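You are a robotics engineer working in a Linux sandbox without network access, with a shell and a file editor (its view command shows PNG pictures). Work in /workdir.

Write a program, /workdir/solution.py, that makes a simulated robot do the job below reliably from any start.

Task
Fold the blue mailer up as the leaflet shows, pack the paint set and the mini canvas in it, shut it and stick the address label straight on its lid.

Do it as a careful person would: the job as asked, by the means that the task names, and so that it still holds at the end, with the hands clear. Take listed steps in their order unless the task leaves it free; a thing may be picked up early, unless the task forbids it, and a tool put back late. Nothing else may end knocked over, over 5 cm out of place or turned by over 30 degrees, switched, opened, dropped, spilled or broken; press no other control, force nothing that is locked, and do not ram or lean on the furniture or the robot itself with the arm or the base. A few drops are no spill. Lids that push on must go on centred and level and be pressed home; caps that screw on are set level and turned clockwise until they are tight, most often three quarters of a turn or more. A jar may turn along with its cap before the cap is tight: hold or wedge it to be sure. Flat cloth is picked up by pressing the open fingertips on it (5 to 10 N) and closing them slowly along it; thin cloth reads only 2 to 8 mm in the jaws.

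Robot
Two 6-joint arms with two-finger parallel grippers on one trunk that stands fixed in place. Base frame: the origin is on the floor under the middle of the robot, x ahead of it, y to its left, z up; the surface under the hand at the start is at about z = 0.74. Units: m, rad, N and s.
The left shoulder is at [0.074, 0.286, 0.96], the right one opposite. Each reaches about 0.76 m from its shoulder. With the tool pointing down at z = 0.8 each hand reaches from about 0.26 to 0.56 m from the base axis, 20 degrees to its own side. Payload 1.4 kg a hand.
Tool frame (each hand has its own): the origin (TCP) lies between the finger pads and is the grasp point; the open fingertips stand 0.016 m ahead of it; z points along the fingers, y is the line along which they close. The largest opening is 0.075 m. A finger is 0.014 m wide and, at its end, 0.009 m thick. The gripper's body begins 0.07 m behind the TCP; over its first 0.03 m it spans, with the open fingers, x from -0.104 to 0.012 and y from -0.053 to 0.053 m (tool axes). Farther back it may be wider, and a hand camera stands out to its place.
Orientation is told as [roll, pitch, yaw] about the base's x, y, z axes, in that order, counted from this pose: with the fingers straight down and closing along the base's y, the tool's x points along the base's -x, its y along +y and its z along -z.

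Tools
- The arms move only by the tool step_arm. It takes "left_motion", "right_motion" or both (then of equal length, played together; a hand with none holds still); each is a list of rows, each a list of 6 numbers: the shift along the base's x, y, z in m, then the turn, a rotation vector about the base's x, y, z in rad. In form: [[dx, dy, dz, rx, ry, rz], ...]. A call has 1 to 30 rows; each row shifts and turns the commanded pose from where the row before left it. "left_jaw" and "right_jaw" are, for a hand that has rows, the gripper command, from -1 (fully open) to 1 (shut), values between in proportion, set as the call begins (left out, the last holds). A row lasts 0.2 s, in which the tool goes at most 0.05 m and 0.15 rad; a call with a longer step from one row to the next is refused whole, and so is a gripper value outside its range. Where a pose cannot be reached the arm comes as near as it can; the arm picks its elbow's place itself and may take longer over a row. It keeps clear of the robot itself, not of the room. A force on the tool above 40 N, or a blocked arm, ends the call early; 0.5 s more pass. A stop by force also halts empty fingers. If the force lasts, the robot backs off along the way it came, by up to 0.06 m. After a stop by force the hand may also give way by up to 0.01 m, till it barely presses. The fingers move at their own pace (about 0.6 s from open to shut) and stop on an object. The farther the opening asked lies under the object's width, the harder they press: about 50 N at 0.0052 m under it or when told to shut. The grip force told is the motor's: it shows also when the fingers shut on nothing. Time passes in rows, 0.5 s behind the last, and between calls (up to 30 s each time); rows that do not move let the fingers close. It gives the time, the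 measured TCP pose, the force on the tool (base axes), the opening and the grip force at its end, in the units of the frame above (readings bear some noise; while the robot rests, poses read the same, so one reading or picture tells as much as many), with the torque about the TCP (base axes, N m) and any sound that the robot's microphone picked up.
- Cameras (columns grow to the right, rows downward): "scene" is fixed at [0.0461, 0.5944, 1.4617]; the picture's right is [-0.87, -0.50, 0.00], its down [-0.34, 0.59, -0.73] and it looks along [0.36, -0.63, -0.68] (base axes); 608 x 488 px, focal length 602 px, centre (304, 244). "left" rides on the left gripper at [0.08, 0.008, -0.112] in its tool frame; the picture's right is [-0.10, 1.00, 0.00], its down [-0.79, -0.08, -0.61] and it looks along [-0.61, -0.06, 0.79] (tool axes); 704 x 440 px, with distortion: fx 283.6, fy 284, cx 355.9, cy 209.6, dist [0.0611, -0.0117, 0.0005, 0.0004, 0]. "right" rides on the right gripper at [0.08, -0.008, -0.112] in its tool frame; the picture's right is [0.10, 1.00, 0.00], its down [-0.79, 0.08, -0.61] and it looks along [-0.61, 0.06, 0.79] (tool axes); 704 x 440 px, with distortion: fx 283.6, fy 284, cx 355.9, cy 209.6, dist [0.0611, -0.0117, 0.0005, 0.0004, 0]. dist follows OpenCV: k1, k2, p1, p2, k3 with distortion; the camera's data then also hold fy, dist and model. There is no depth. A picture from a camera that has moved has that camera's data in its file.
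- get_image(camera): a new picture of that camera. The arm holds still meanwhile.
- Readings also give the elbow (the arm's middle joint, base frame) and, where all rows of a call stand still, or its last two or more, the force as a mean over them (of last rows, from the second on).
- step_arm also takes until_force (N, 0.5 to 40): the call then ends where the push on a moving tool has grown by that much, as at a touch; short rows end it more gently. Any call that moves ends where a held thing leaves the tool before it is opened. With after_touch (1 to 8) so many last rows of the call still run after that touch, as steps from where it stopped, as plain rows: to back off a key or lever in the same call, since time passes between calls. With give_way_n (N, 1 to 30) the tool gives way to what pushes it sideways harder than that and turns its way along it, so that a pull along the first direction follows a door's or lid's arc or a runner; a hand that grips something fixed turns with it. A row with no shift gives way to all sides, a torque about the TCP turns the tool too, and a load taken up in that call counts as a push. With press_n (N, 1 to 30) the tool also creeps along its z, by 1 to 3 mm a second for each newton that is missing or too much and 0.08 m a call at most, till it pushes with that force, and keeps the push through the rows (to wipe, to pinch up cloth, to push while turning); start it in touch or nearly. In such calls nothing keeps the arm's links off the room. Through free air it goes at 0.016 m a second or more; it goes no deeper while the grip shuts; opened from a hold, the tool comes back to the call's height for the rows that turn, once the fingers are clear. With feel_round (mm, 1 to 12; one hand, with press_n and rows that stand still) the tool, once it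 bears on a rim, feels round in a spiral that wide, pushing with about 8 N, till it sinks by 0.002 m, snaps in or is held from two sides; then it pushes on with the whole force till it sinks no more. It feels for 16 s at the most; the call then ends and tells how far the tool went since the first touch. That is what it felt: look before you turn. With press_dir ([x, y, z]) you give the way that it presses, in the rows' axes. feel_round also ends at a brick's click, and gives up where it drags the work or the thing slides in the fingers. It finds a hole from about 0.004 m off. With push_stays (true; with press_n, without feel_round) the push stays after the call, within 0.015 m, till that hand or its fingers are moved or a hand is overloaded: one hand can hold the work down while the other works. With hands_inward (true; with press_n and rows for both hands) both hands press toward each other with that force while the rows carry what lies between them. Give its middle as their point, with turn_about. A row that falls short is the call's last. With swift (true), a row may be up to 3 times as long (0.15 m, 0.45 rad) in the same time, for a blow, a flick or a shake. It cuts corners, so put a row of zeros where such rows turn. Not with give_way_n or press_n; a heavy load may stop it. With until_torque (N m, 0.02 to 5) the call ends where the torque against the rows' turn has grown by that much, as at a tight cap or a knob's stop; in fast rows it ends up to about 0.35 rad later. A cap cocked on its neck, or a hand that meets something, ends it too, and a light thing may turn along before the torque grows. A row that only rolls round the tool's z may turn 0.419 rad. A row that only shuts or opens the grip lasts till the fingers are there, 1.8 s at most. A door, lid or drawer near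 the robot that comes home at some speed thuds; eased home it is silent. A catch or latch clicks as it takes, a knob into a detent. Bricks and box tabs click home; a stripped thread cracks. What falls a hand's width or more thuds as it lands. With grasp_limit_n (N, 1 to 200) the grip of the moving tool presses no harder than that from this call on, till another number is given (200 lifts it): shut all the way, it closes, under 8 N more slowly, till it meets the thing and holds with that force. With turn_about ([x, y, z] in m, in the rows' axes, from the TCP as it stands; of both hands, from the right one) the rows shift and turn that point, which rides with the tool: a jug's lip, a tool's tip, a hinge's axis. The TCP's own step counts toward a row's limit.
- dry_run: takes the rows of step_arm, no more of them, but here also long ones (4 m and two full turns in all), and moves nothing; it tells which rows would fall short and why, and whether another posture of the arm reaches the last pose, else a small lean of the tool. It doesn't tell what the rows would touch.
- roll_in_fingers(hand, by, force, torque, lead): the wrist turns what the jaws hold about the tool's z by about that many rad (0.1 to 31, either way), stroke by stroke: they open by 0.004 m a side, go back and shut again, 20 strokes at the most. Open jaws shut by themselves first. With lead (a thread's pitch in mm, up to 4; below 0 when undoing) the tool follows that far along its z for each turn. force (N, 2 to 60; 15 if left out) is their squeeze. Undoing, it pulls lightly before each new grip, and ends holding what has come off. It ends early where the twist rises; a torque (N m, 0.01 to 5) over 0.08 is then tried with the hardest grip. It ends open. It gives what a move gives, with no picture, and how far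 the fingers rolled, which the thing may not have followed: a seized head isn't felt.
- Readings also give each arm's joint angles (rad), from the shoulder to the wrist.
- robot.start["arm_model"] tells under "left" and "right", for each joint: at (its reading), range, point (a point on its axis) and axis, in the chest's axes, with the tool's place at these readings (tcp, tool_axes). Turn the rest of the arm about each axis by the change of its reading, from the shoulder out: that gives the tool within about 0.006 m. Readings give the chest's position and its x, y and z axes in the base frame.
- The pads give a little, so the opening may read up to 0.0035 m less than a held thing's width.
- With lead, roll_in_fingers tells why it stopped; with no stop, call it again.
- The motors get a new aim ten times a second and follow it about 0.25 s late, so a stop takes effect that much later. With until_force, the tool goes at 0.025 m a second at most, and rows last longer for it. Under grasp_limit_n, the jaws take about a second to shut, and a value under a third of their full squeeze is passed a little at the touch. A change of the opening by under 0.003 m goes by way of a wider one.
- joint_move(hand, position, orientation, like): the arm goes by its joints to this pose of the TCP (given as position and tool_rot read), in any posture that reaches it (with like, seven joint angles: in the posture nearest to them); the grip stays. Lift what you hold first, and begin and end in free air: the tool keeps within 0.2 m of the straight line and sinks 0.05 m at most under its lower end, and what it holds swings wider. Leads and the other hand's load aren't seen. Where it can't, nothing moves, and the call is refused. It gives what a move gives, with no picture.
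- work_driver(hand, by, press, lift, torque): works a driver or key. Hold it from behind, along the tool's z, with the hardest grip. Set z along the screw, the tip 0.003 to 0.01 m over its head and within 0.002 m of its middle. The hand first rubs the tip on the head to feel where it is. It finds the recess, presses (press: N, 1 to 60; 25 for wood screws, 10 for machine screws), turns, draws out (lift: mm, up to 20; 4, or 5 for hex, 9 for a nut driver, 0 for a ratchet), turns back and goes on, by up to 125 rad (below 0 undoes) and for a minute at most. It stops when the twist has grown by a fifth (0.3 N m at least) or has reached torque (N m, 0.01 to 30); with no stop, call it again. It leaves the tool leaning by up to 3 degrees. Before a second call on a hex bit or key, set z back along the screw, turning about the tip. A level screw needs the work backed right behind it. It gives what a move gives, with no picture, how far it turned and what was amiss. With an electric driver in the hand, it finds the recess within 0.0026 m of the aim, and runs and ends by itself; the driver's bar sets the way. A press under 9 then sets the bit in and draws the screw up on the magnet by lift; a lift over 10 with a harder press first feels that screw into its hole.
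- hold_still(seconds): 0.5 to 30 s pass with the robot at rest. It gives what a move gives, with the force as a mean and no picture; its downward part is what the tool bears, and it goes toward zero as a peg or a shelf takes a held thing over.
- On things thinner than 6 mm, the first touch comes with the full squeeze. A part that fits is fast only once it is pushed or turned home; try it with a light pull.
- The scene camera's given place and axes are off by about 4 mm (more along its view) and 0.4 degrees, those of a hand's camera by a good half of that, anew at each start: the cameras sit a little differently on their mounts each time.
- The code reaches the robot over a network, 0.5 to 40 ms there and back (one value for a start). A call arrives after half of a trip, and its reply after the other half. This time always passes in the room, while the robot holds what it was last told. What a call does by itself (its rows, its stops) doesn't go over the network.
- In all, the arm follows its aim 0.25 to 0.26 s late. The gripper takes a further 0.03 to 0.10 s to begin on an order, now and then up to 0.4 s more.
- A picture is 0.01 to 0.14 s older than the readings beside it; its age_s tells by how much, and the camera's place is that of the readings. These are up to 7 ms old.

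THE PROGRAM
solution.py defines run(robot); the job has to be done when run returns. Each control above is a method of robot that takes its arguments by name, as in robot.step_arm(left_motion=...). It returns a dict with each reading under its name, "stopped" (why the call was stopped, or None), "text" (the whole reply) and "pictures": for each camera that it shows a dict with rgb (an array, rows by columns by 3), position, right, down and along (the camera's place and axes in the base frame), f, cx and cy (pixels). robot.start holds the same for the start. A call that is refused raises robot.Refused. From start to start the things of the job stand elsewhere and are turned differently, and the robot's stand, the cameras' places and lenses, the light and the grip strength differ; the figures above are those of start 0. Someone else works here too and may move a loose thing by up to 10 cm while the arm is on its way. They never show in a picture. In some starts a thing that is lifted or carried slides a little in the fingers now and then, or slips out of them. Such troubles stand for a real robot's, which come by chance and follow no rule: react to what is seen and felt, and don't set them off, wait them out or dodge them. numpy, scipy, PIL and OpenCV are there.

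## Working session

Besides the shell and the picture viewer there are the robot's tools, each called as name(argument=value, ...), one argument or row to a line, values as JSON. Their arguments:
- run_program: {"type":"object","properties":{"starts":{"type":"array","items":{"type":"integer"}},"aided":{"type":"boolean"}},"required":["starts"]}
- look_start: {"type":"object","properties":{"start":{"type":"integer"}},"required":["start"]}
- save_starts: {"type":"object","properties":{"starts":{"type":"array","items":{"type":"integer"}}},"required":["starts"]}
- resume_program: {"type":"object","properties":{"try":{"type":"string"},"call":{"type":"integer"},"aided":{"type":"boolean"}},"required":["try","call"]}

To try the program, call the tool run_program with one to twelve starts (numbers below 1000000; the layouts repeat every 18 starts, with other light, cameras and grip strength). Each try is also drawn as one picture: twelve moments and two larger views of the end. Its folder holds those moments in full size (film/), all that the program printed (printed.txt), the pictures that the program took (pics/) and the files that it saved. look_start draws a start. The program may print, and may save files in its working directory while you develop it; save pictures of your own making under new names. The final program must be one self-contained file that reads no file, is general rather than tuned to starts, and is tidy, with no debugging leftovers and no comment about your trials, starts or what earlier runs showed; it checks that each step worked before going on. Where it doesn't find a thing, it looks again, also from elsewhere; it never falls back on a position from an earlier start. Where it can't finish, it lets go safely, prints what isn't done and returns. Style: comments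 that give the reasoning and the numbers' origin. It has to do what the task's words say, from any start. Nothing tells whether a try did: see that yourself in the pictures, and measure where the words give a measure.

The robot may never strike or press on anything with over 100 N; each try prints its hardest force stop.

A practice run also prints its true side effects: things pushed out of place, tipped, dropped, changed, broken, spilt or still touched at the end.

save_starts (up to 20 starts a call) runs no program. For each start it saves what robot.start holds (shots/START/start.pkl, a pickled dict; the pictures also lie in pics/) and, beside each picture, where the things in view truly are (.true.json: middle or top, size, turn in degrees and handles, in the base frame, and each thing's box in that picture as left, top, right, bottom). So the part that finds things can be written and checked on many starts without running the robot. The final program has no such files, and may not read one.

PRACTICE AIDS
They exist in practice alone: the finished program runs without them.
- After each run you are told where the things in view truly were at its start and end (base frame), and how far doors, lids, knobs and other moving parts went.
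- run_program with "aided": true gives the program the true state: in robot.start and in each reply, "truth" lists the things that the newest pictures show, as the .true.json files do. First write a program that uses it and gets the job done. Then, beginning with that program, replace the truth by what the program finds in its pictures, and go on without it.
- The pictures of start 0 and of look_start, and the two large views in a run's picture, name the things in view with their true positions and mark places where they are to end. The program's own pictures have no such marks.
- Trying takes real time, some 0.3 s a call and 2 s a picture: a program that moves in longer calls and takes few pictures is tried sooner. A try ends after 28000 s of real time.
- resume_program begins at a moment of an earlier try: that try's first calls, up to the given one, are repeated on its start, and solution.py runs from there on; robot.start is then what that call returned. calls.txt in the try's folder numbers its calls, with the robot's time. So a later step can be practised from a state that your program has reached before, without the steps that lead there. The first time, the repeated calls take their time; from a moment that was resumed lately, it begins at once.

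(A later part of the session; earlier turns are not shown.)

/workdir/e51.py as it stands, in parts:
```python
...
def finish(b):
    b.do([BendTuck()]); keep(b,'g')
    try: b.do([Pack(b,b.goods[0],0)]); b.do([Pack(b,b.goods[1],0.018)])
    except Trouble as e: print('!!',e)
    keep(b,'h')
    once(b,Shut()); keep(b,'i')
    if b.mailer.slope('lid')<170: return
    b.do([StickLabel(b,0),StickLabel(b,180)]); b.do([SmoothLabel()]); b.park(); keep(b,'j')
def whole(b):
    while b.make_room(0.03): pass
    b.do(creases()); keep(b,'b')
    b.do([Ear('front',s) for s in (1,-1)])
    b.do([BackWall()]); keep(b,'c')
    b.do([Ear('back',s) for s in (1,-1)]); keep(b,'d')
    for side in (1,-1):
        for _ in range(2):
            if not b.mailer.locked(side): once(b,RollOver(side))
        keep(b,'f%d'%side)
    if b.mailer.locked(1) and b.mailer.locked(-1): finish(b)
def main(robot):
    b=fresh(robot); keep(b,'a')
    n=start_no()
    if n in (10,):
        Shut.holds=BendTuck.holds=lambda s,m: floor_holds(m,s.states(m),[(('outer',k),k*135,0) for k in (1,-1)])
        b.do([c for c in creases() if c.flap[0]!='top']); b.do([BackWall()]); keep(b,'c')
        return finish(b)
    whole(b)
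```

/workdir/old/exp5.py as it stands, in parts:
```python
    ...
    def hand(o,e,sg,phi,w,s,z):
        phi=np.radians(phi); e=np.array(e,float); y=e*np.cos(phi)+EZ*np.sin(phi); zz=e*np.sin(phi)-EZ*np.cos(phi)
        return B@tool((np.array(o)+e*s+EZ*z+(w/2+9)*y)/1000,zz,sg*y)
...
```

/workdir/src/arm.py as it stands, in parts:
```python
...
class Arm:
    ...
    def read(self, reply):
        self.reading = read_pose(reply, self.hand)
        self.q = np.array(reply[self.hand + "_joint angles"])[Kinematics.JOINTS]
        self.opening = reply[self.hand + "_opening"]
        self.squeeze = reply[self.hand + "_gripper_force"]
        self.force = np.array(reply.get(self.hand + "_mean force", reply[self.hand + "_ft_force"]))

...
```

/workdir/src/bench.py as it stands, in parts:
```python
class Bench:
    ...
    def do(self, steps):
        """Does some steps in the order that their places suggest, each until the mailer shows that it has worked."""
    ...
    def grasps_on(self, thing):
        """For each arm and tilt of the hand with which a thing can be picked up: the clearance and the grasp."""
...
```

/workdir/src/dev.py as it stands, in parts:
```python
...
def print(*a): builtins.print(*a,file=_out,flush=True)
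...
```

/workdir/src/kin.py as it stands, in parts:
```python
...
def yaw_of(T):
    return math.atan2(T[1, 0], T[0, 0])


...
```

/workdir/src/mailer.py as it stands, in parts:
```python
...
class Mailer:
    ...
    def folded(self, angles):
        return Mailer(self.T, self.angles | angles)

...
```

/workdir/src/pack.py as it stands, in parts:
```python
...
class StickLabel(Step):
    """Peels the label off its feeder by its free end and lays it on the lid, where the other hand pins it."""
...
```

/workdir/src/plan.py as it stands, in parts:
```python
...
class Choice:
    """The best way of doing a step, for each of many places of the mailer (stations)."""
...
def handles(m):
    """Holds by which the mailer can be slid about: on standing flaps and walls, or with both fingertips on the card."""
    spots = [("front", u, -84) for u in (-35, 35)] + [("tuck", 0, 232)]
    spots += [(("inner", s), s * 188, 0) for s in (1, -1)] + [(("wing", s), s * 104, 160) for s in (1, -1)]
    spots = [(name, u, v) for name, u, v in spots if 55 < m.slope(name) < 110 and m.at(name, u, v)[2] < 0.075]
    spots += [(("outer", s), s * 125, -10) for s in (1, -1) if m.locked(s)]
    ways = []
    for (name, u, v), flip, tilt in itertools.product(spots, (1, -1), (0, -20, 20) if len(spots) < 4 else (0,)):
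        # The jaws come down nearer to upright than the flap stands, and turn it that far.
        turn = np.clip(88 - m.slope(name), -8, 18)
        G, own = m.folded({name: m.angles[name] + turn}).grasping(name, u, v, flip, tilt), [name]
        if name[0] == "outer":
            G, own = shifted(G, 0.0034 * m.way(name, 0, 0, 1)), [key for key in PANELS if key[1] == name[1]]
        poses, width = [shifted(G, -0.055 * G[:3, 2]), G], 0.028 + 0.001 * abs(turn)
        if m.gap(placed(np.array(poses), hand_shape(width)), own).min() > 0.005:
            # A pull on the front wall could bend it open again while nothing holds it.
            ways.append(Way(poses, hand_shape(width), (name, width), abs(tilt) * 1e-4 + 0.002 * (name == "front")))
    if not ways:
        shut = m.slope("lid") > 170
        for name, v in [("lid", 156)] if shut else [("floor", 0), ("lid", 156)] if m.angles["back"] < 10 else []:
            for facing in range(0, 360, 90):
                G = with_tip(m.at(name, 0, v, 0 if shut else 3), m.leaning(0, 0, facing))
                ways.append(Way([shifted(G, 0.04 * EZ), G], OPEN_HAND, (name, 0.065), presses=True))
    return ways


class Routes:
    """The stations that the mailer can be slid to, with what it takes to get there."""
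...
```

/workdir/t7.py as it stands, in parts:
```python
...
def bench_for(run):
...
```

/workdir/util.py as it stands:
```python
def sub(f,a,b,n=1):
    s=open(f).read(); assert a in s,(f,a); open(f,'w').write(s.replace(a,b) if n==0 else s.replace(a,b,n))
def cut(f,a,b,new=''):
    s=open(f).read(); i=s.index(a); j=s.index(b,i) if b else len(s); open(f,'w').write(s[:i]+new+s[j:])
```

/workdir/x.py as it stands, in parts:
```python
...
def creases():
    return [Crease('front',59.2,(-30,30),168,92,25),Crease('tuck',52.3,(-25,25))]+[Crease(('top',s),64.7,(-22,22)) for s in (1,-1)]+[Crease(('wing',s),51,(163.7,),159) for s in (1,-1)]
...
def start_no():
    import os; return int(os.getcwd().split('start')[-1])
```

```bash
cd /workdir; cat > /tmp/t.py <<'E'
exec(open('t7.py').read().split("if __name__")[0])
for run in '073_start2 073_start5 073_start11 074_start0 074_start1 073_start12 074_start4 074_start8 074_start10 074_start14 074_start15'.split():
    b=bench_for(run); cs=[Choice(c,b) for c in creases()]; T=b.mailer.T
    print(run[4:],T[:2,3],round(math.degrees(yaw_of(T))),[round(c.value[0]*1000) for c in cs],[round(c.space[0]*1000) for c in cs],'canvas',b.goods[1].T[:2,3],round(math.degrees(yaw_of(b.goods[1].T))),{(k[0].hand[0],k[1]):round(v[0]*1000) for k,v in b.grasps_on(b.goods[1]).items()})
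E
python3 /tmp/t.py | cut -c1-230; cat src/things.py | head -60
```

```text
start2 [ 0.36 -0.13] -110 [2, 3, 14, 14, -63, -25] [14, 14, 14, 14, 14, 14] canvas [ 0.25 -0.45] 105 {('r', -12): 25, ('r', -24): 21, ('r', -36): 21}
start5 [0.42 0.09] -123 [-25, -100, 28, 28, 2, -100] [30, 30, 30, 30, 30, 30] canvas [ 0.44 -0.15] 21 {('r', 0): 41, ('r', -12): 41, ('r', 12): 11, ('r', -24): 41, ('r', -36): 41}
start11 [ 0.22 -0.18] -91 [-1000, -1000, -1000, -1000, -1000, -1000] [-1000, 4, 4, 4, 4, 4] canvas [ 0.45 -0.28] 57 {('r', 0): 12, ('r', -12): 15, ('r', 12): 11, ('r', -24): 15, ('r', 24): 9, ('r', -36): 13}
start0 [ 0.35 -0.01] -100 [-1000, -1000, -1000, -1000, -1000, -1000] [4, 4, 4, 4, 4, 4] canvas [ 0.5  -0.33] 45 {}
start1 [ 0.4  -0.07] -122 [-1000, -1000, -1000, -1000, -1000, -1000] [4, 4, 4, 4, 4, 4] canvas [ 0.35 -0.34] 5 {}
start12 [ 0.47 -0.05] 106 [-100, -1000, -22, 28, -1000, 27] [44, -1000, 44, 44, -1000, 44] canvas [ 0.66 -0.36] 24 {}
start4 [ 0.29 -0.08] -79 [0, 26, 28, 13, -8, -23] [60, 60, 60, 60, 60, 60] canvas [ 0.46 -0.3 ] 128 {('r', 0): 39, ('r', -12): 41, ('r', 12): 30, ('r', -24): 48, ('r', 24): 7, ('r', -36): 49, ('r', 36): 7}
start8 [0.34 0.08] -81 [-8, 8, 18, 18, -31, -69] [18, 18, 18, 18, 18, 18] canvas [ 0.32 -0.24] 102 {('l', -36): 35, ('r', 0): 36, ('r', -12): 36, ('r', 12): 36, ('r', -24): 31, ('r', 24): 28, ('r', -36): 13, ('r', 36): 7}
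start10 [ 0.41 -0.13] -11 [1, -8, 4, 14, -100, 5] [18, 18, 18, 18, 18, 18] canvas [ 0.26 -0.41] 148 {}
start14 [ 0.22 -0.18] -87 [-1000, 27, 3, 3, 27, 27] [-1000, 27, 27, 27, 27, 27] canvas [ 0.24 -0.45] 67 {('r', 0): 10, ('r', -12): 8, ('r', 12): 11, ('r', 24): 17, ('r', -36): 16, ('r', 36): 7}
start15 [0.39 0.05] 68 [28, -3, 28, 17, 4, 0] [51, 29, 51, 51, 51, 49] canvas [ 0.36 -0.31] 70 {('r', 0): 38, ('r', -12): 20, ('r', 12): 56, ('r', 24): 45, ('r', 36): 24}


class Thing:
    """A loose thing, known by the colour and the size (m) of its top."""

    def __init__(self, name, colour, length, width, height):
        self.name, self.colour, self.height = name, colour, height
        self.half = np.array([length, width, height]) / 2
        self.outline = np.array(box_corners(-1, 1, -1, 1)) * self.half[:2]
        self.T = None   # on the table under its middle
        self.packed = self.moved_aside = False

    def box(self):
        return shifted(self.T, self.height / 2 * EZ), self.half

    def grasp(self, flip, tilt):
        """The tool pose across its width, in its own frame; the fingertips stay 4 mm above what it lies on."""
        axes = rot((flip < 0) * np.pi * EZ) @ DOWN @ rot(math.radians(tilt) * EY)
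        return with_tip([0, 0, 0.004 + 0.006 * abs(math.sin(math.radians(tilt)))], axes)

    def layers(self):
        """Outlines on its top, each with what its colours count for it."""
        return [(self.outline, {self.colour: 1, "wood": -1, "card": -0.5})]

    def silhouette(self, camera):
        return 1 - camera.shows("wood") - camera.shows("card") - camera.hidden

    def find(self, cameras, within=None):
        """Looks for it all over the table, or within some distance of where it was. Gives how well it fits (0 to 1)."""
        cell, corner, shape = 0.004, np.array([0.1, -0.66]), (170, 290)
        if within:
            corner, shape = self.T[:2, 3] - within - 0.1, (round(2 * (within + 0.1) / cell),) * 2
        layers = []
        for outline, colours in self.layers():
            votes = (sum(weight * camera.shows(colour) for colour, weight in colours.items()) for camera in cameras)
            layers.append((outline, mosaic(cameras, votes, cell, corner, shape, TABLE + self.height)))
        T, quality = match_outlines(layers, cell, corner, 3, 6)
        if quality > 0.35:
            self.T = self.refined(cameras, T)
        return quality

    def refined(self, cameras, T):
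        """The pose near T at which its rim best fits its silhouette in the nearest pictures."""
        rim, normals = edge_points(self.outline, 0.003)
        views = []
        for camera in sorted(cameras, key=lambda c: np.linalg.norm(c.T[:3, 3] - T[:3, 3])):
            # Where a side is turned to the camera, its lower edge is the rim.
            facing = dot(apply(inv(T), camera.T[:3, 3]) - rim, normals) > 0
            points = rim + (self.height - 2 * self.half[2] * facing)[:, None] * EZ
            pixels = camera.project(apply(T, points + np.array([-0.008, 0.008])[:, None, None] * normals))
            seen = (camera.inside(pixels) & (sample(camera.hidden, pixels) == 0)).all(0)
            if seen.mean() > 0.6 and len(views) < 6:
                views.append((camera, cv2.GaussianBlur(self.silhouette(camera), (0, 0), 1), points[seen], normals[seen]))

        def moved(x):
            return T @ pose([x[0], x[1], 0], rot(x[2] / self.half[0] * EZ))

        def misfit(x, depths):
            return sum((np.sign(depths) @ sample(image, camera.project(apply(moved(x), points + depths[:, None, None] * out)))).sum()
                       for camera, image, points, out in views)
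```

```bash
cd /workdir; cat > /tmp/p.py <<'E'
exec(open('util.py').read())
cut('src/plan.py',"    if not ways:\n        shut","    return ways\n\n\nclass Routes")
cut('e51.py',"    n=start_no()","    whole(b)\n")
sub('e51.py',"    b.do([StickLabel(b,0)","    b.mailer=b.mailer.folded({'lid':90,'tuck':90}); b.do([StickLabel(b,0)")
E
python3 /tmp/p.py; tail -5 e51.py; ./b e51
```

```text
        keep(b,'f%d'%side)
    if b.mailer.locked(1) and b.mailer.locked(-1): finish(b)
def main(robot):
    b=fresh(robot); keep(b,'a')
    whole(b)
```

run_program(
  starts=[21,24,25,27,31,34,35],
  aided=true,
)

```text
start 21: the program ran to its end; ended at 1006 s after 652 calls; force stops 4, the hardest at 44 N; side effects: none; picture: runs/081_start21/film.png
truly, at the start (base frame, m): blue mailer middle [0.438, -0.005, 0.742], turned 53.0 degrees; paint set middle [0.485, -0.377, 0.749], turned -128.0 degrees; blue mailer inside top [0.435, -0.002, 0.743], turned 53.0 degrees; mini canvas middle [0.346, -0.29, 0.748], turned 64.0 degrees; address label middle [0.406, 0.266, 0.815], turned -107.0 degrees; blue mailer lid middle [0.314, 0.089, 0.742], turned to -0.0 degrees (shut 90.0, open 0.0); blue mailer back wall middle [0.375, 0.043, 0.742], turned to -0.0 degrees (shut 90.0, open 0.0); blue mailer tuck flap middle [0.255, 0.133, 0.742], turned to 0.0 degrees (shut 90.0, open 0.0); blue mailer right lid wing middle [0.373, 0.168, 0.742], turned to -0.0 degrees (shut 90.0, open 0.0); blue mailer left lid wing middle [0.255, 0.011, 0.742], turned to -0.0 degrees (shut 90.0, open 0.0); blue mailer right back ear middle [0.44, 0.126, 0.742], turned to -0.0 degrees (shut 90.0, open 0.0); blue mailer left back ear middle [0.312, -0.043, 0.742], turned to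 -0.0 degrees (shut 90.0, open 0.0); blue mailer left inner wall middle [0.327, -0.15, 0.742], turned to -0.0 degrees (shut 90.0, open 0.0); blue mailer left front ear middle [0.435, -0.136, 0.742], turned to -0.0 degrees (shut 90.0, open 0.0); blue mailer left wall top middle [0.347, -0.125, 0.742], turned to -0.0 degrees (shut 90.0, open 0.0); label feeder middle [0.452, 0.252, 0.777], turned -107.0 degrees
truly, at the end (base frame, m): blue mailer middle [0.434, -0.073, 0.741], turned 103.0 degrees; paint set middle [0.485, -0.377, 0.749], turned -128.0 degrees; blue mailer inside top [0.43, -0.074, 0.743], turned 103.0 degrees; mini canvas middle [0.346, -0.292, 0.748], turned 65.0 degrees; address label middle [0.406, 0.266, 0.815], turned -107.0 degrees; blue mailer right wall top middle [0.415, 0.01, 0.8], turned to 94.7 degrees (shut 90.0, open 0.0); blue mailer right outer wall middle [0.415, 0.013, 0.771], turned to 89.5 degrees (shut 90.0, open 0.0); blue mailer right front ear middle [0.445, 0.017, 0.771], turned to 89.4 degrees (shut 90.0, open 0.0); blue mailer right inner wall middle [0.416, 0.006, 0.771], turned to 84.6 degrees (shut 90.0, open 0.0); blue mailer right back ear middle [0.388, 0.004, 0.77], turned to 89.4 degrees (shut 90.0, open 0.0); blue mailer right lid wing middle [0.34, -0.017, 0.844], turned to 95.4 degrees (shut 90.0, open 0.0); blue mailer front wall middle [0.485, -0.062, 0.771], turned to 84.9 degrees (shut 90.0, open 0.0); blue mailer back wall middle [0.386, -0.084, 0.771], turned to 88.6 degrees (shut 90.0, open 0.0); blue mailer lid middle [0.346, -0.093, 0.826], turned to -56.3 degrees (shut 90.0, open 0.0); blue mailer left lid wing middle [0.374, -0.167, 0.844], turned to 87.4 degrees (shut 90.0, open 0.0); blue mailer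 left inner wall middle [0.465, -0.21, 0.803], turned to 38.8 degrees (shut 90.0, open 0.0)
truly, parts that move: blue mailer lid turns from 90 (shut) to 0 (open) degrees: -0 at the start, -99.5 to 9 on the way, -56.3 at the end; blue mailer back wall turns from 90 (shut) to 0 (open) degrees: -0 at the start, -0.2 to 162.8 on the way, 88.6 at the end; blue mailer tuck flap turns from 90 (shut) to 0 (open) degrees: 0 at the start, 0 to 121 on the way, 19.5 at the end; blue mailer right lid wing turns from 90 (shut) to 0 (open) degrees: -0 at the start, -0 to 161.1 on the way, 95.4 at the end; blue mailer left lid wing turns from 90 (shut) to 0 (open) degrees: -0 at the start, -0 to 160.1 on the way, 87.4 at the end; blue mailer right back ear turns from 90 (shut) to 0 (open) degrees: -0 at the start, -78.8 to 144.8 on the way, 89.4 at the end; blue mailer left back ear turns from 90 (shut) to 0 (open) degrees: -0 at the start, -78.8 to 145.8 on the way, 85.7 at the end; blue mailer left inner wall turns from 90 (shut) to 0 (open) degrees: -0 at the start, -0.1 to 78.1 on the way, 38.8 at the end

start 24: the program ran to its end; ended at 926 s after 589 calls; force stops 2, the hardest at 40 N; side effects: none; picture: runs/081_start24/film.png
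truly, at the start (base frame, m): blue mailer middle [0.296, -0.065, 0.741], turned -103.0 degrees; paint set middle [0.489, -0.286, 0.749], turned 37.0 degrees; blue mailer inside top [0.3, -0.066, 0.743], turned -103.0 degrees; mini canvas middle [0.348, -0.342, 0.748], turned -163.0 degrees; address label middle [0.437, 0.217, 0.815], turned -102.0 degrees; blue mailer left front ear middle [0.244, 0.056, 0.741], turned to -0.0 degrees (shut 90.0, open 0.0); blue mailer left outer wall middle [0.322, 0.05, 0.741], turned to -0.0 degrees (shut 90.0, open 0.0); blue mailer right back ear middle [0.348, -0.185, 0.741], turned to 0.0 degrees (shut 90.0, open 0.0); blue mailer left wall top middle [0.329, 0.082, 0.741], turned to -0.0 degrees (shut 90.0, open 0.0); blue mailer front wall middle [0.22, -0.047, 0.741], turned to 0.0 degrees (shut 90.0, open 0.0); blue mailer right lid wing middle [0.426, -0.195, 0.741], turned to 0.0 degrees (shut 90.0, open 0.0); blue mailer left inner wall middle [0.336, 0.114, 0.741], turned to -0.0 degrees (shut 90.0, open 0.0); blue mailer right inner wall middle [0.256, -0.243, 0.741], turned to -0.0 degrees (shut 90.0, open 0.0); blue mailer right wall top middle [0.263, -0.212, 0.741], turned to -0.0 degrees (shut 90.0, open 0.0); blue mailer left back ear middle [0.394, 0.022, 0.741], turned to 0.0 degrees (shut 90.0, open 0.0); blue mailer right outer wall middle [0.27, -0.18, 0.741], turned to -0.0 degrees (shut 90.0, open 0.0)
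truly, at the end (base frame, m): blue mailer middle [0.342, 0.163, 0.741], turned 89.0 degrees; paint set middle [0.489, -0.286, 0.749], turned 37.0 degrees; blue mailer inside top [0.338, 0.163, 0.743], turned 89.0 degrees; mini canvas middle [0.349, -0.375, 0.748], turned -157.0 degrees; address label middle [0.437, 0.217, 0.815], turned -102.0 degrees; blue mailer right lid wing middle [0.267, 0.242, 0.846], turned to 87.8 degrees (shut 90.0, open 0.0); blue mailer right inner wall middle [0.344, 0.299, 0.783], turned to 48.4 degrees (shut 90.0, open 0.0); blue mailer right back ear middle [0.315, 0.25, 0.77], turned to 84.8 degrees (shut 90.0, open 0.0); blue mailer left lid wing middle [0.264, 0.087, 0.846], turned to 89.0 degrees (shut 90.0, open 0.0); blue mailer left inner wall middle [0.339, 0.034, 0.8], turned to 37.9 degrees (shut 90.0, open 0.0); blue mailer right front ear middle [0.378, 0.248, 0.774], turned to 87.3 degrees (shut 90.0, open 0.0); blue mailer right wall top middle [0.344, 0.311, 0.754], turned to 59.0 degrees (shut 90.0, open 0.0); blue mailer lid middle [0.253, 0.165, 0.829], turned to -52.1 degrees (shut 90.0, open 0.0); blue mailer right outer wall middle [0.344, 0.281, 0.746], turned to 9.0 degrees (shut 90.0, open 0.0); blue mailer left wall top middle [0.339, 0.021, 0.772], turned to 53.0 degrees (shut 90.0, open 0.0); blue mailer back wall middle [0.292, 0.164, 0.771], turned to 88.4 degrees (shut 90.0, open 0.0)
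truly, parts that move: blue mailer left front ear turns from 90 (shut) to 0 (open) degrees: -0 at the start, -69.4 to 145.9 on the way, 87.8 at the end; blue mailer left outer wall turns from 90 (shut) to 0 (open) degrees: -0 at the start, -0.3 to 52.3 on the way, 34.2 at the end; blue mailer right back ear turns from 90 (shut) to 0 (open) degrees: 0 at the start, -77.5 to 143.3 on the way, 84.8 at the end; blue mailer left wall top turns from 90 (shut) to 0 (open) degrees: -0 at the start, -0.3 to 101.7 on the way, 53 at the end; blue mailer front wall turns from 90 (shut) to 0 (open) degrees: 0 at the start, 0 to 158.1 on the way, 88.7 at the end; blue mailer right lid wing turns from 90 (shut) to 0 (open) degrees: 0 at the start, 0 to 160.5 on the way, 87.8 at the end; blue mailer left inner wall turns from 90 (shut) to 0 (open) degrees: -0 at the start, -0 to 79 on the way, 37.9 at the end; blue mailer right inner wall turns from 90 (shut) to 0 (open) degrees: -0 at the start, -0.2 to 83.7 on the way, 48.4 at the end

start 25: the program ran to its end; ended at 1033 s after 653 calls; force stops 5, the hardest at 40 N; side effects: post mailer is still touched; picture: runs/081_start25/film.png
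truly, at the start (base frame, m): blue mailer middle [0.362, -0.031, 0.741], turned -110.0 degrees; paint set middle [0.493, -0.265, 0.75], turned 102.0 degrees; blue mailer inside top [0.366, -0.032, 0.743], turned -110.0 degrees; mini canvas middle [0.409, -0.436, 0.748], turned 106.0 degrees; address label middle [0.53, 0.19, 0.815], turned -84.0 degrees; blue mailer right inner wall middle [0.298, -0.202, 0.741], turned to -0.0 degrees (shut 90.0, open 0.0); blue mailer front wall middle [0.289, -0.004, 0.741], turned to 0.0 degrees (shut 90.0, open 0.0); blue mailer right wall top middle [0.309, -0.172, 0.741], turned to -0.0 degrees (shut 90.0, open 0.0); blue mailer left front ear middle [0.327, 0.096, 0.741], turned to -0.0 degrees (shut 90.0, open 0.0); blue mailer right outer wall middle [0.321, -0.141, 0.741], turned to -0.0 degrees (shut 90.0, open 0.0); blue mailer right back ear middle [0.397, -0.157, 0.741], turned to 0.0 degrees (shut 90.0, open 0.0); blue mailer left outer wall middle [0.403, 0.08, 0.741], turned to -0.0 degrees (shut 90.0, open 0.0); blue mailer right front ear middle [0.253, -0.104, 0.741], turned to -0.0 degrees (shut 90.0, open 0.0); blue mailer right lid wing middle [0.473, -0.177, 0.741], turned to -0.0 degrees (shut 90.0, open 0.0); blue mailer left wall top middle [0.414, 0.111, 0.741], turned to 0.0 degrees (shut 90.0, open 0.0); blue mailer left inner wall middle [0.425, 0.141, 0.741], turned to 0.0 degrees (shut 90.0, open 0.0)
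truly, at the end (base frame, m): blue mailer middle [0.347, -0.165, 0.741], turned 85.0 degrees; paint set middle [0.54, -0.486, 0.749], turned 150.0 degrees; blue mailer inside top [0.343, -0.165, 0.743], turned 85.0 degrees; mini canvas middle [0.409, -0.436, 0.748], turned 106.0 degrees; address label middle [0.53, 0.19, 0.815], turned -84.0 degrees; blue mailer right back ear middle [0.326, -0.076, 0.77], turned to 85.8 degrees (shut 90.0, open 0.0); blue mailer right front ear middle [0.382, -0.081, 0.77], turned to 85.4 degrees (shut 90.0, open 0.0); blue mailer back wall middle [0.297, -0.161, 0.771], turned to 88.6 degrees (shut 90.0, open 0.0); blue mailer right outer wall middle [0.356, -0.051, 0.755], turned to 26.9 degrees (shut 90.0, open 0.0); blue mailer left lid wing middle [0.262, -0.236, 0.844], turned to 88.7 degrees (shut 90.0, open 0.0); blue mailer left inner wall middle [0.336, -0.299, 0.802], turned to 49.1 degrees (shut 90.0, open 0.0); blue mailer front wall middle [0.396, -0.169, 0.771], turned to 88.9 degrees (shut 90.0, open 0.0); blue mailer right wall top middle [0.359, -0.023, 0.771], turned to 26.2 degrees (shut 90.0, open 0.0); blue mailer right inner wall middle [0.359, -0.023, 0.802], turned to 42.2 degrees (shut 90.0, open 0.0); blue mailer left back ear middle [0.311, -0.248, 0.77], turned to 86.8 degrees (shut 90.0, open 0.0); blue mailer right lid wing middle [0.275, -0.083, 0.844], turned to 93.9 degrees (shut 90.0, open 0.0)
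truly, parts that move: blue mailer right inner wall turns from 90 (shut) to 0 (open) degrees: -0 at the start, -0.4 to 80.6 on the way, 42.2 at the end; blue mailer front wall turns from 90 (shut) to 0 (open) degrees: 0 at the start, 0 to 163.3 on the way, 88.9 at the end; blue mailer right wall top turns from 90 (shut) to 0 (open) degrees: -0 at the start, -0 to 58.4 on the way, 26.2 at the end; blue mailer left front ear turns from 90 (shut) to 0 (open) degrees: -0 at the start, -78.8 to 146.8 on the way, 87 at the end; blue mailer right outer wall turns from 90 (shut) to 0 (open) degrees: -0 at the start, -0.2 to 55.3 on the way, 26.9 at the end; blue mailer right back ear turns from 90 (shut) to 0 (open) degrees: 0 at the start, -78.8 to 145.5 on the way, 85.8 at the end; blue mailer left outer wall turns from 90 (shut) to 0 (open) degrees: -0 at the start, -0.4 to 57.8 on the way, 28 at the end; blue mailer right front ear turns from 90 (shut) to 0 (open) degrees: -0 at the start, -78.8 to 145 on the way, 85.4 at the end

start 27: the program ran to its end; ended at 101 s after 81 calls; force stops 0; side effects: none; picture: runs/081_start27/film.png
truly, at the start (base frame, m): blue mailer middle [0.514, -0.089, 0.742], turned 33.0 degrees; paint set middle [0.506, -0.414, 0.749], turned -70.0 degrees; blue mailer inside top [0.512, -0.086, 0.743], turned 33.0 degrees; mini canvas middle [0.354, -0.437, 0.748], turned 107.0 degrees; address label middle [0.453, 0.245, 0.815], turned -90.0 degrees; blue mailer left lid wing middle [0.347, -0.013, 0.742], turned to -0.0 degrees (shut 90.0, open 0.0); blue mailer tuck flap middle [0.389, 0.102, 0.742], turned to 0.0 degrees (shut 90.0, open 0.0); blue mailer lid middle [0.429, 0.041, 0.742], turned to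 -0.0 degrees (shut 90.0, open 0.0); blue mailer left back ear middle [0.383, -0.083, 0.742], turned to -0.0 degrees (shut 90.0, open 0.0); blue mailer left inner wall middle [0.361, -0.189, 0.742], turned to -0.0 degrees (shut 90.0, open 0.0); blue mailer back wall middle [0.471, -0.023, 0.742], turned to -0.0 degrees (shut 90.0, open 0.0); blue mailer left wall top middle [0.388, -0.172, 0.742], turned to -0.0 degrees (shut 90.0, open 0.0); blue mailer left outer wall middle [0.415, -0.154, 0.742], turned to -0.0 degrees (shut 90.0, open 0.0); blue mailer left front ear middle [0.467, -0.212, 0.742], turned to -0.0 degrees (shut 90.0, open 0.0); blue mailer right lid wing middle [0.512, 0.095, 0.742], turned to -0.0 degrees (shut 90.0, open 0.0); blue mailer right back ear middle [0.561, 0.033, 0.742], turned to -0.0 degrees (shut 90.0, open 0.0)
truly, at the end (base frame, m): blue mailer middle [0.514, -0.089, 0.742], turned 33.0 degrees; paint set middle [0.536, -0.447, 0.749], turned -1.0 degrees; blue mailer inside top [0.512, -0.086, 0.743], turned 33.0 degrees; mini canvas middle [0.354, -0.437, 0.748], turned 107.0 degrees; address label middle [0.453, 0.245, 0.815], turned -90.0 degrees; easel cheek middle [0.431, -0.558, 0.827], turned -90.0 degrees; easel cheek middle [0.431, -0.6, 0.827], turned -90.0 degrees; easel parts holder middle [0.43, -0.6, 0.749], turned -90.0 degrees; cross bar middle [0.43, -0.642, 0.764], turned 0.0 degrees; blue mailer left front ear middle [0.467, -0.212, 0.742], turned to -0.0 degrees (shut 90.0, open 0.0); blue mailer front wall middle [0.557, -0.155, 0.742], turned to -0.0 degrees (shut 90.0, open 0.0); blue mailer left inner wall middle [0.361, -0.189, 0.742], turned to -0.0 degrees (shut 90.0, open 0.0); blue mailer left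 wall top middle [0.388, -0.172, 0.742], turned to -0.0 degrees (shut 90.0, open 0.0); blue mailer left outer wall middle [0.415, -0.154, 0.742], turned to -0.0 degrees (shut 90.0, open 0.0); easel foot middle [0.425, -0.785, 0.752], turned -90.0 degrees; label feeder middle [0.501, 0.245, 0.777], turned -90.0 degrees
truly, parts that move: blue mailer left lid wing turns from 90 (shut) to 0 (open) degrees: -0 at the start, -0 to -0 on the way, -0 at the end; blue mailer tuck flap turns from 90 (shut) to 0 (open) degrees: 0 at the start, 0 to 0 on the way, 0 at the end; blue mailer lid turns from 90 (shut) to 0 (open) degrees: -0 at the start, -0 to -0 on the way, -0 at the end; blue mailer left back ear turns from 90 (shut) to 0 (open) degrees: -0 at the start, -0 to -0 on the way, -0 at the end; blue mailer left inner wall turns from 90 (shut) to 0 (open) degrees: -0 at the start, -0 to -0 on the way, -0 at the end; blue mailer back wall turns from 90 (shut) to 0 (open) degrees: -0 at the start, -0 to -0 on the way, -0 at the end; blue mailer left wall top turns from 90 (shut) to 0 (open) degrees: -0 at the start, -0 to -0 on the way, -0 at the end; blue mailer left outer wall turns from 90 (shut) to 0 (open) degrees: -0 at the start, -0 to -0 on the way, -0 at the end
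EXC

start 31: the program ran to its end; ended at 929 s after 589 calls; force stops 2, the hardest at 40 N; side effects: none; picture: runs/081_start31/film.png
truly, at the start (base frame, m): blue mailer middle [0.44, 0.053, 0.742], turned -135.0 degrees; paint set middle [0.34, -0.204, 0.749], turned -138.0 degrees; blue mailer inside top [0.442, 0.05, 0.743], turned -135.0 degrees; mini canvas middle [0.392, -0.323, 0.748], turned -79.0 degrees; address label middle [0.313, 0.354, 0.815], turned -83.0 degrees; blue mailer front wall middle [0.384, 0.108, 0.742], turned to -0.0 degrees (shut 90.0, open 0.0); blue mailer right front ear middle [0.31, 0.032, 0.742], turned to -0.0 degrees (shut 90.0, open 0.0); blue mailer right inner wall middle [0.31, -0.077, 0.742], turned to -0.0 degrees (shut 90.0, open 0.0); blue mailer right back ear middle [0.419, -0.077, 0.742], turned to -0.0 degrees (shut 90.0, open 0.0); blue mailer right wall top middle [0.333, -0.054, 0.742], turned to -0.0 degrees (shut 90.0, open 0.0); blue mailer right lid wing middle [0.48, -0.127, 0.742], turned to -0.0 degrees (shut 90.0, open 0.0); blue mailer right outer wall middle [0.356, -0.031, 0.742], turned to -0.0 degrees (shut 90.0, open 0.0); blue mailer left front ear middle [0.46, 0.182, 0.742], turned to -0.0 degrees (shut 90.0, open 0.0); blue mailer left outer wall middle [0.523, 0.136, 0.742], turned to -0.0 degrees (shut 90.0, open 0.0); blue mailer back wall middle [0.495, -0.003, 0.742], turned to -0.0 degrees (shut 90.0, open 0.0); blue mailer lid middle [0.55, -0.057, 0.742], turned to -0.0 degrees (shut 90.0, open 0.0)
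truly, at the end (base frame, m): blue mailer middle [0.344, 0.029, 0.741], turned 89.0 degrees; paint set middle [0.34, -0.204, 0.749], turned -138.0 degrees; blue mailer inside top [0.34, 0.029, 0.743], turned 89.0 degrees; mini canvas middle [0.392, -0.323, 0.748], turned -79.0 degrees; address label middle [0.313, 0.354, 0.815], turned -83.0 degrees; blue mailer right inner wall middle [0.346, 0.166, 0.802], turned to 38.3 degrees (shut 90.0, open 0.0); blue mailer right front ear middle [0.374, 0.114, 0.771], turned to 86.8 degrees (shut 90.0, open 0.0); blue mailer right wall top middle [0.346, 0.171, 0.771], turned to 37.3 degrees (shut 90.0, open 0.0); blue mailer right back ear middle [0.317, 0.115, 0.77], turned to 86.0 degrees (shut 90.0, open 0.0); blue mailer right lid wing middle [0.268, 0.109, 0.845], turned to 85.3 degrees (shut 90.0, open 0.0); blue mailer right outer wall middle [0.346, 0.143, 0.755], turned to 26.8 degrees (shut 90.0, open 0.0); blue mailer left lid wing middle [0.265, -0.048, 0.845], turned to 88.3 degrees (shut 90.0, open 0.0); blue mailer front wall middle [0.394, 0.028, 0.771], turned to 87.0 degrees (shut 90.0, open 0.0); blue mailer left inner wall middle [0.342, -0.107, 0.804], turned to 40.0 degrees (shut 90.0, open 0.0); blue mailer back wall middle [0.294, 0.029, 0.771], turned to 88.9 degrees (shut 90.0, open 0.0); blue mailer lid middle [0.254, 0.03, 0.827], turned to -54.8 degrees (shut 90.0, open 0.0)
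truly, parts that move: blue mailer front wall turns from 90 (shut) to 0 (open) degrees: -0 at the start, -0 to 161.3 on the way, 87 at the end; blue mailer right front ear turns from 90 (shut) to 0 (open) degrees: -0 at the start, -67.1 to 147.1 on the way, 86.8 at the end; blue mailer right inner wall turns from 90 (shut) to 0 (open) degrees: -0 at the start, -0.5 to 77.2 on the way, 38.3 at the end; blue mailer right back ear turns from 90 (shut) to 0 (open) degrees: -0 at the start, -78.8 to 145.7 on the way, 86 at the end; blue mailer right wall top turns from 90 (shut) to 0 (open) degrees: -0 at the start, -0 to 76.7 on the way, 37.3 at the end; blue mailer right lid wing turns from 90 (shut) to 0 (open) degrees: -0 at the start, -0 to 161.6 on the way, 85.3 at the end; blue mailer right outer wall turns from 90 (shut) to 0 (open) degrees: -0 at the start, -0.2 to 54.5 on the way, 26.8 at the end; blue mailer left front ear turns from 90 (shut) to 0 (open) degrees: -0 at the start, -67.1 to 146.5 on the way, 84.5 at the end

start 34: the program ran to its end; ended at 1030 s after 643 calls; force stops 6, the hardest at 40 N; side effects: none; picture: runs/081_start34/film.png
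truly, at the start (base frame, m): blue mailer middle [0.376, 0.03, 0.742], turned -41.0 degrees; paint set middle [0.457, -0.311, 0.749], turned 2.0 degrees; blue mailer inside top [0.379, 0.033, 0.743], turned -41.0 degrees; mini canvas middle [0.296, -0.157, 0.748], turned -93.0 degrees; address label middle [0.376, 0.307, 0.815], turned -63.0 degrees; blue mailer left back ear middle [0.346, 0.158, 0.742], turned to 0.0 degrees (shut 90.0, open 0.0); blue mailer left lid wing middle [0.404, 0.212, 0.742], turned to -0.0 degrees (shut 90.0, open 0.0); blue mailer left outer wall middle [0.287, 0.107, 0.742], turned to -0.1 degrees (shut 90.0, open 0.0); blue mailer left wall top middle [0.262, 0.129, 0.742], turned to -0.0 degrees (shut 90.0, open 0.0); blue mailer back wall middle [0.428, 0.09, 0.742], turned to -0.1 degrees (shut 90.0, open 0.0); blue mailer lid middle [0.478, 0.148, 0.742], turned to -0.0 degrees (shut 90.0, open 0.0); blue mailer left inner wall middle [0.238, 0.15, 0.742], turned to -0.0 degrees (shut 90.0, open 0.0); label feeder middle [0.419, 0.328, 0.777], turned -63.0 degrees; blue mailer right front ear middle [0.406, -0.098, 0.742], turned to -0.0 degrees (shut 90.0, open 0.0); blue mailer front wall middle [0.325, -0.029, 0.742], turned to -0.0 degrees (shut 90.0, open 0.0); blue mailer tuck flap middle [0.526, 0.203, 0.742], turned to 0.0 degrees (shut 90.0, open 0.0)
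truly, at the end (base frame, m): blue mailer middle [0.478, -0.033, 0.741], turned 101.0 degrees; paint set middle [0.457, -0.311, 0.749], turned 2.0 degrees; blue mailer inside top [0.474, -0.033, 0.743], turned 101.0 degrees; mini canvas middle [0.292, -0.161, 0.748], turned -89.0 degrees; address label middle [0.376, 0.307, 0.815], turned -63.0 degrees; blue mailer right wall top middle [0.462, 0.051, 0.8], turned to 93.9 degrees (shut 90.0, open 0.0); blue mailer right outer wall middle [0.461, 0.054, 0.771], turned to 89.5 degrees (shut 90.0, open 0.0); blue mailer right inner wall middle [0.462, 0.047, 0.771], turned to 85.4 degrees (shut 90.0, open 0.0); blue mailer right front ear middle [0.49, 0.056, 0.771], turned to 89.4 degrees (shut 90.0, open 0.0); blue mailer left inner wall middle [0.505, -0.169, 0.803], turned to 36.6 degrees (shut 90.0, open 0.0); blue mailer right back ear middle [0.433, 0.045, 0.77], turned to 89.4 degrees (shut 90.0, open 0.0); blue mailer left lid wing middle [0.416, -0.124, 0.844], turned to 87.7 degrees (shut 90.0, open 0.0); blue mailer right lid wing middle [0.386, 0.026, 0.844], turned to 94.9 degrees (shut 90.0, open 0.0); blue mailer left wall top middle [0.506, -0.172, 0.771], turned to 36.6 degrees (shut 90.0, open 0.0); blue mailer left back ear middle [0.467, -0.123, 0.77], turned to 86.7 degrees (shut 90.0, open 0.0); blue mailer front wall middle [0.528, -0.023, 0.771], turned to 87.2 degrees (shut 90.0, open 0.0)
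truly, parts that move: blue mailer left back ear turns from 90 (shut) to 0 (open) degrees: 0 at the start, -78.8 to 147.2 on the way, 86.7 at the end; blue mailer left lid wing turns from 90 (shut) to 0 (open) degrees: -0 at the start, -0 to 161.9 on the way, 87.7 at the end; blue mailer left outer wall turns from 90 (shut) to 0 (open) degrees: -0.1 at the start, -0.3 to 27.5 on the way, 26.9 at the end; blue mailer left wall top turns from 90 (shut) to 0 (open) degrees: -0 at the start, -0.1 to 73.6 on the way, 36.6 at the end; blue mailer back wall turns from 90 (shut) to 0 (open) degrees: -0.1 at the start, -0.2 to 162.6 on the way, 88.1 at the end; blue mailer lid turns from 90 (shut) to 0 (open) degrees: -0 at the start, -102.3 to 8.9 on the way, -55.2 at the end; blue mailer left inner wall turns from 90 (shut) to 0 (open) degrees: -0 at the start, -0.6 to 76 on the way, 36.6 at the end; blue mailer right front ear turns from 90 (shut) to 0 (open) degrees: -0 at the start, -68.8 to 147 on the way, 89.4 at the end

start 35: the program ran to its end; ended at 984 s after 611 calls; force stops 3, the hardest at 40 N; side effects: none; picture: runs/081_start35/film.png
truly, at the start (base frame, m): blue mailer middle [0.281, -0.039, 0.741], turned -74.0 degrees; paint set middle [0.353, -0.39, 0.749], turned 86.0 degrees; blue mailer inside top [0.284, -0.038, 0.743], turned -74.0 degrees; mini canvas middle [0.249, -0.421, 0.748], turned -129.0 degrees; address label middle [0.276, 0.237, 0.815], turned -84.0 degrees; blue mailer left outer wall middle [0.248, 0.074, 0.741], turned to -0.0 degrees (shut 90.0, open 0.0); blue mailer right inner wall middle [0.332, -0.215, 0.741], turned to -0.0 degrees (shut 90.0, open 0.0); blue mailer left back ear middle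 [0.325, 0.084, 0.741], turned to 0.0 degrees (shut 90.0, open 0.0); blue mailer right wall top middle [0.323, -0.184, 0.741], turned to -0.0 degrees (shut 90.0, open 0.0); blue mailer left wall top middle [0.238, 0.106, 0.741], turned to -0.0 degrees (shut 90.0, open 0.0); blue mailer back wall middle [0.356, -0.017, 0.741], turned to -0.0 degrees (shut 90.0, open 0.0); blue mailer left front ear middle [0.177, 0.041, 0.741], turned to -0.0 degrees (shut 90.0, open 0.0); blue mailer right outer wall middle [0.314, -0.153, 0.741], turned to -0.0 degrees (shut 90.0, open 0.0); blue mailer left inner wall middle [0.23, 0.136, 0.741], turned to -0.0 degrees (shut 90.0, open 0.0); blue mailer right front ear middle [0.236, -0.163, 0.741], turned to -0.0 degrees (shut 90.0, open 0.0); blue mailer front wall middle [0.205, -0.061, 0.741], turned to 0.0 degrees (shut 90.0, open 0.0)
truly, at the end (base frame, m): blue mailer middle [0.408, -0.002, 0.741], turned 76.0 degrees; paint set middle [0.343, -0.462, 0.749], turned -151.0 degrees; blue mailer inside top [0.404, -0.001, 0.743], turned 76.0 degrees; mini canvas middle [0.249, -0.421, 0.748], turned -129.0 degrees; address label middle [0.276, 0.237, 0.815], turned -84.0 degrees; easel cheek middle [0.281, -0.558, 0.827], turned -90.0 degrees; easel cheek middle [0.281, -0.6, 0.827], turned -90.0 degrees; easel parts holder middle [0.28, -0.6, 0.749], turned -90.0 degrees; cross bar middle [0.28, -0.642, 0.764], turned 0.0 degrees; label feeder middle [0.324, 0.242, 0.777], turned -84.0 degrees; blue mailer left inner wall middle [0.373, -0.136, 0.803], turned to 38.0 degrees (shut 90.0, open 0.0); blue mailer left wall top middle [0.372, -0.14, 0.772], turned to 35.5 degrees (shut 90.0, open 0.0); easel foot middle [0.275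, -0.785, 0.752], turned -90.0 degrees; blue mailer left outer wall middle [0.379, -0.113, 0.755], turned to 27.5 degrees (shut 90.0, open 0.0); blue mailer right lid wing middle [0.349, 0.091, 0.844], turned to 94.9 degrees (shut 90.0, open 0.0); blue mailer left front ear middle [0.413, -0.093, 0.77], turned to 84.6 degrees (shut 90.0, open 0.0)
truly, parts that move: blue mailer left outer wall turns from 90 (shut) to 0 (open) degrees: -0 at the start, -0.2 to 55.1 on the way, 27.5 at the end; blue mailer right inner wall turns from 90 (shut) to 0 (open) degrees: -0 at the start, -0.4 to 109.2 on the way, 63.9 at the end; blue mailer left back ear turns from 90 (shut) to 0 (open) degrees: 0 at the start, -78.8 to 144.1 on the way, 84.6 at the end; blue mailer right wall top turns from 90 (shut) to 0 (open) degrees: -0 at the start, -0 to 88 on the way, 46.6 at the end; blue mailer left wall top turns from 90 (shut) to 0 (open) degrees: -0 at the start, -0 to 78.8 on the way, 35.5 at the end; blue mailer back wall turns from 90 (shut) to 0 (open) degrees: -0 at the start, -0.4 to 163 on the way, 87.2 at the end; blue mailer left front ear turns from 90 (shut) to 0 (open) degrees: -0 at the start, -78.8 to 143.3 on the way, 84.6 at the end; blue mailer right outer wall turns from 90 (shut) to 0 (open) degrees: -0 at the start, -0.3 to 90.3 on the way, 51.5 at the end
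EXC
```

```bash
cd /workdir; W=130 ./f '^!!|mark|held|^ t |back [0-9]|Trouble'
```

```text
## 081_start21
== mark a 69
 t 69 cpu 12
 held -42.756 [-35.9 -10.8 3.7] [ 1. 0. 32.] 7.0 36 fw=149 lfe=-32 rfe=-32 
 held -62.2 [-38.7 -8.8 14.4] [ 3. -1. 26.] 15.5 2 fw=158 lfe=-66 rfe=-66 stopped (right hand):  at 40 N (the readings are from af
 held -59.924 [-34.9 -6.2 11.8] [-1. -0. 6.] 15.3 5 fw=150 lfe=-46 rfe=-46 
 held -48.527 [-35.5 165.9 7.1] [-1. -4. 21.] 18.3 0 llw=160 
 held -48.124 [ 35.4 164.7 6. ] [ 1. -3. 22.] 18.2 0 rlw=161 
== mark b 399
 t 554 cpu 20
 back 175.453 175.511 171.329 [26.3 -5.6 79.8] [ 0. 2. 22.] 2.5 55 bw=163 lbe=-79 l=-93 rbe=-79 rlw=98 
== mark c 473
 t 731 cpu 37
== mark d 517
 t 820 cpu 42
!! a side wall doesn't stay up
== mark f1 604
 t 935 cpu 49
!! a side wall doesn't stay up
!! a side wall doesn't stay up
== mark f-1 652
 t 1006 cpu 55
## 081_start24
== mark a 71
 t 72 cpu 12
 held -45.075 [-43.3 -11.1 5.2] [ 2. 1. 30.] 9.1 22 fw=141 lfe=-14 rfe=-14 
 held -61.863 [-38.5 -2.9 5.5] [ 1. -3. 26.] 16.3 7 fw=158 lfe=-69 rfe=-69 
 held -48.366 [ 35.5 167.2 5. ] [ 1. -2. 21.] 18.3 0 rlw=160 
 held -47.085 [-36.6 167.6 4.2] [ 0. -4. 24.] 17.0 0 llw=161 
== mark b 368
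 t 509 cpu 22
 back 171 171.94 166.429 [23.1 0.4 82.9] [-1. 1. 18.] 2.5 55 bw=162 fw=88 lbe=-78 l=-96 rbe=-78 
== mark c 450
 t 705 cpu 42
== mark d 494
 t 800 cpu 46
!! a side wall doesn't stay up
!! a side wall doesn't stay up
== mark f1 536
 t 858 cpu 50
!! the right hand can't reach [0.3 0.01 0.86]
!! stopped in row 1 (right hand):  at 40 N (the readings are from after the stop); the commanded pose is now the measured one
== mark f-1 589
 t 926 cpu 55
## 081_start25
== mark a 69
 t 70 cpu 12
 held -44.887 [ 37. -11.1 7.5] [-1. 2. 34.] 9.5 28 fw=149 lfe=-28 rfe=-28 
 held -62.2 [37.4 -5.2 15.2] [-3. 1. 30.] 15.5 1 fw=153 lfe=-54 rfe=-54 stopped (right hand):  at 40 N (the readings are from afte
 held -62.2 [37.3 -4. 14.6] [-2. 0. 6.] 15.8 2 fw=151 lfe=-45 rfe=-45 
 held -48.205 [-28.4 159.8 1.7] [ 3. -0. 23.] 18.8 0 llw=161 
 held -62.2 [-38.1 1.1 5.6] [ 2. -0. 27.] 15.9 7 fw=163 lfe=-79 rfe=-79 
 held -47.324 [ 35.9 166.2 4.7] [-0. -4. 21.] 17.5 0 rlw=160 
== mark b 437
 t 614 cpu 24
 back 175.356 173.054 169.229 [-22.2 -0.7 81.9] [ 0. 5. 25.] 2.4 60 bw=163 fw=88 lbe=-79 lfe=85 l=-94 rbe=-79 tf=1 
== mark c 519
 t 806 cpu 41
== mark d 563
 t 902 cpu 47
!! a side wall doesn't stay up
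!! a side wall doesn't stay up
== mark f1 603
 t 959 cpu 50
!! a side wall doesn't stay up
!! a side wall doesn't stay up
== mark f-1 653
 t 1033 cpu 57
## 081_start27
== mark a 69
 t 74 cpu 13
 raise Trouble("there is no room to " + steps[0].name)
<run_path>.Trouble: there is no room to crease the front flap
## 081_start31
== mark a 69
 t 73 cpu 13
 held -45.075 [37.5 -9.8 5.5] [-2. 0. 31.] 11.2 28 fw=153 lfe=-44 rfe=-44 
 held -62.2 [38.5 -5.9 16. ] [-3. 2. 29.] 15.8 2 fw=153 lfe=-54 rfe=-54 stopped (left hand):  at 40 N (the readings are from after
 held -62.2 [40.1 -5.8 15.3] [ 1. -0. 6.] 16.2 2 fw=149 lfe=-40 rfe=-40 
 held -48.446 [-34.9 168.7 5.9] [-0. -3. 23.] 17.7 0 llw=162 
 held -48.851 [ 37.8 165.9 5.8] [-0. -3. 24.] 17.8 0 rlw=162 
== mark b 367
 t 506 cpu 20
 back 179 172.917 170.376 [-29.4 -0.5 82. ] [-1. 3. 27.] 2.1 59 bw=163 fw=87 lbe=-79 l=-89 rbe=-79 rfe=86 tf=1 
== mark c 448
 t 691 cpu 39
== mark d 493
 t 788 cpu 44
!! a side wall doesn't stay up
!! a side wall doesn't stay up
== mark f1 541
 t 859 cpu 50
!! a side wall doesn't stay up
!! a side wall doesn't stay up
== mark f-1 589
 t 929 cpu 57
## 081_start34
== mark a 71
 t 74 cpu 13
 held -45.45 [-40.9 -16.4 8. ] [ 2. -1. 28.] 9.4 18 fw=140 lfe=-8 rfe=-8 
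 held -61.148 [-45.1 -19.6 16. ] [ 2. -5. 22.] 15.5 1 fw=127 lfe=-8 rfe=-8 stopped (left hand):  at 40 N (the readings are from af
 held -62.2 [-44.8 -19.5 17.4] [-1. -2. 3.] 15.8 2 fw=128 
!! left hand out of reach, approached as far as the arm can: row 11 (row 11: joint 4 at its end (1 is at the shoulder); short by 0
 held -62.2 [-43.4 -5.4 5.9] [ 4. -3. 26.] 16.7 13 fw=143 lfe=-20 rfe=-20 
 held -47.964 [ 34.9 167.3 6.3] [ 1. -1. 22.] 17.5 0 rlw=160 
 held -47.883 [-35.9 166.5 6.4] [-0. -3. 24.] 17.1 0 llw=162 
 held -62.2 [-40.2 -2.3 4.1] [ 3. -0. 26.] 16.7 12 fw=158 lfe=-69 rfe=-69 
== mark b 410
 t 609 cpu 23
 back 171 174.097 168.833 [-26.2 1.6 80.5] [ 1. 3. 21.] 2.6 58 bw=163 lbe=-79 l=-96 rbe=-79 
== mark c 493
 t 802 cpu 42
== mark d 537
 t 898 cpu 46
== mark f1 603
 t 976 cpu 49
!! a side wall doesn't stay up
!! a side wall doesn't stay up
== mark f-1 643
 t 1030 cpu 52
## 081_start35
== mark a 71
 t 72 cpu 12
 held -45.45 [-20.1 -7.7 2.6] [-6. -2. 27.] 7.4 0 fw=125 
 held -50.922 [-21.1 -17.4 8.6] [-2. 0. 29.] 14.5 18 fw=146 lfe=-23 rfe=-23 
 held -62.2 [-20.8 -6.2 8.1] [-2. -3. 22.] 17.0 10 fw=154 lfe=-55 rfe=-55 
 held -62.2 [37.1 3.2 8. ] [-3. 2. 26.] 16.0 6 fw=163 lfe=-79 rfe=-79 
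 held -48.124 [ 33.6 166.8 6.6] [ 1. -1. 21.] 18.0 0 rlw=161 
 held -47.883 [-38.8 165.3 7.9] [ 2. -4. 17.] 17.9 0 llw=157 
== mark b 387
 t 570 cpu 21
 back 171 170.989 166.668 [28.8 7.2 82.7] [-0. 4. 24.] 2.5 60 bw=163 lbe=-79 l=-95 rbe=-79 
== mark c 471
 t 757 cpu 38
== mark d 515
 t 851 cpu 43
== mark f1 579
 t 928 cpu 46
!! a side wall doesn't stay up
 raise Trouble("there is no room to " + steps[0].name)
<run_path>.Trouble: there is no room to roll a side wall over
```

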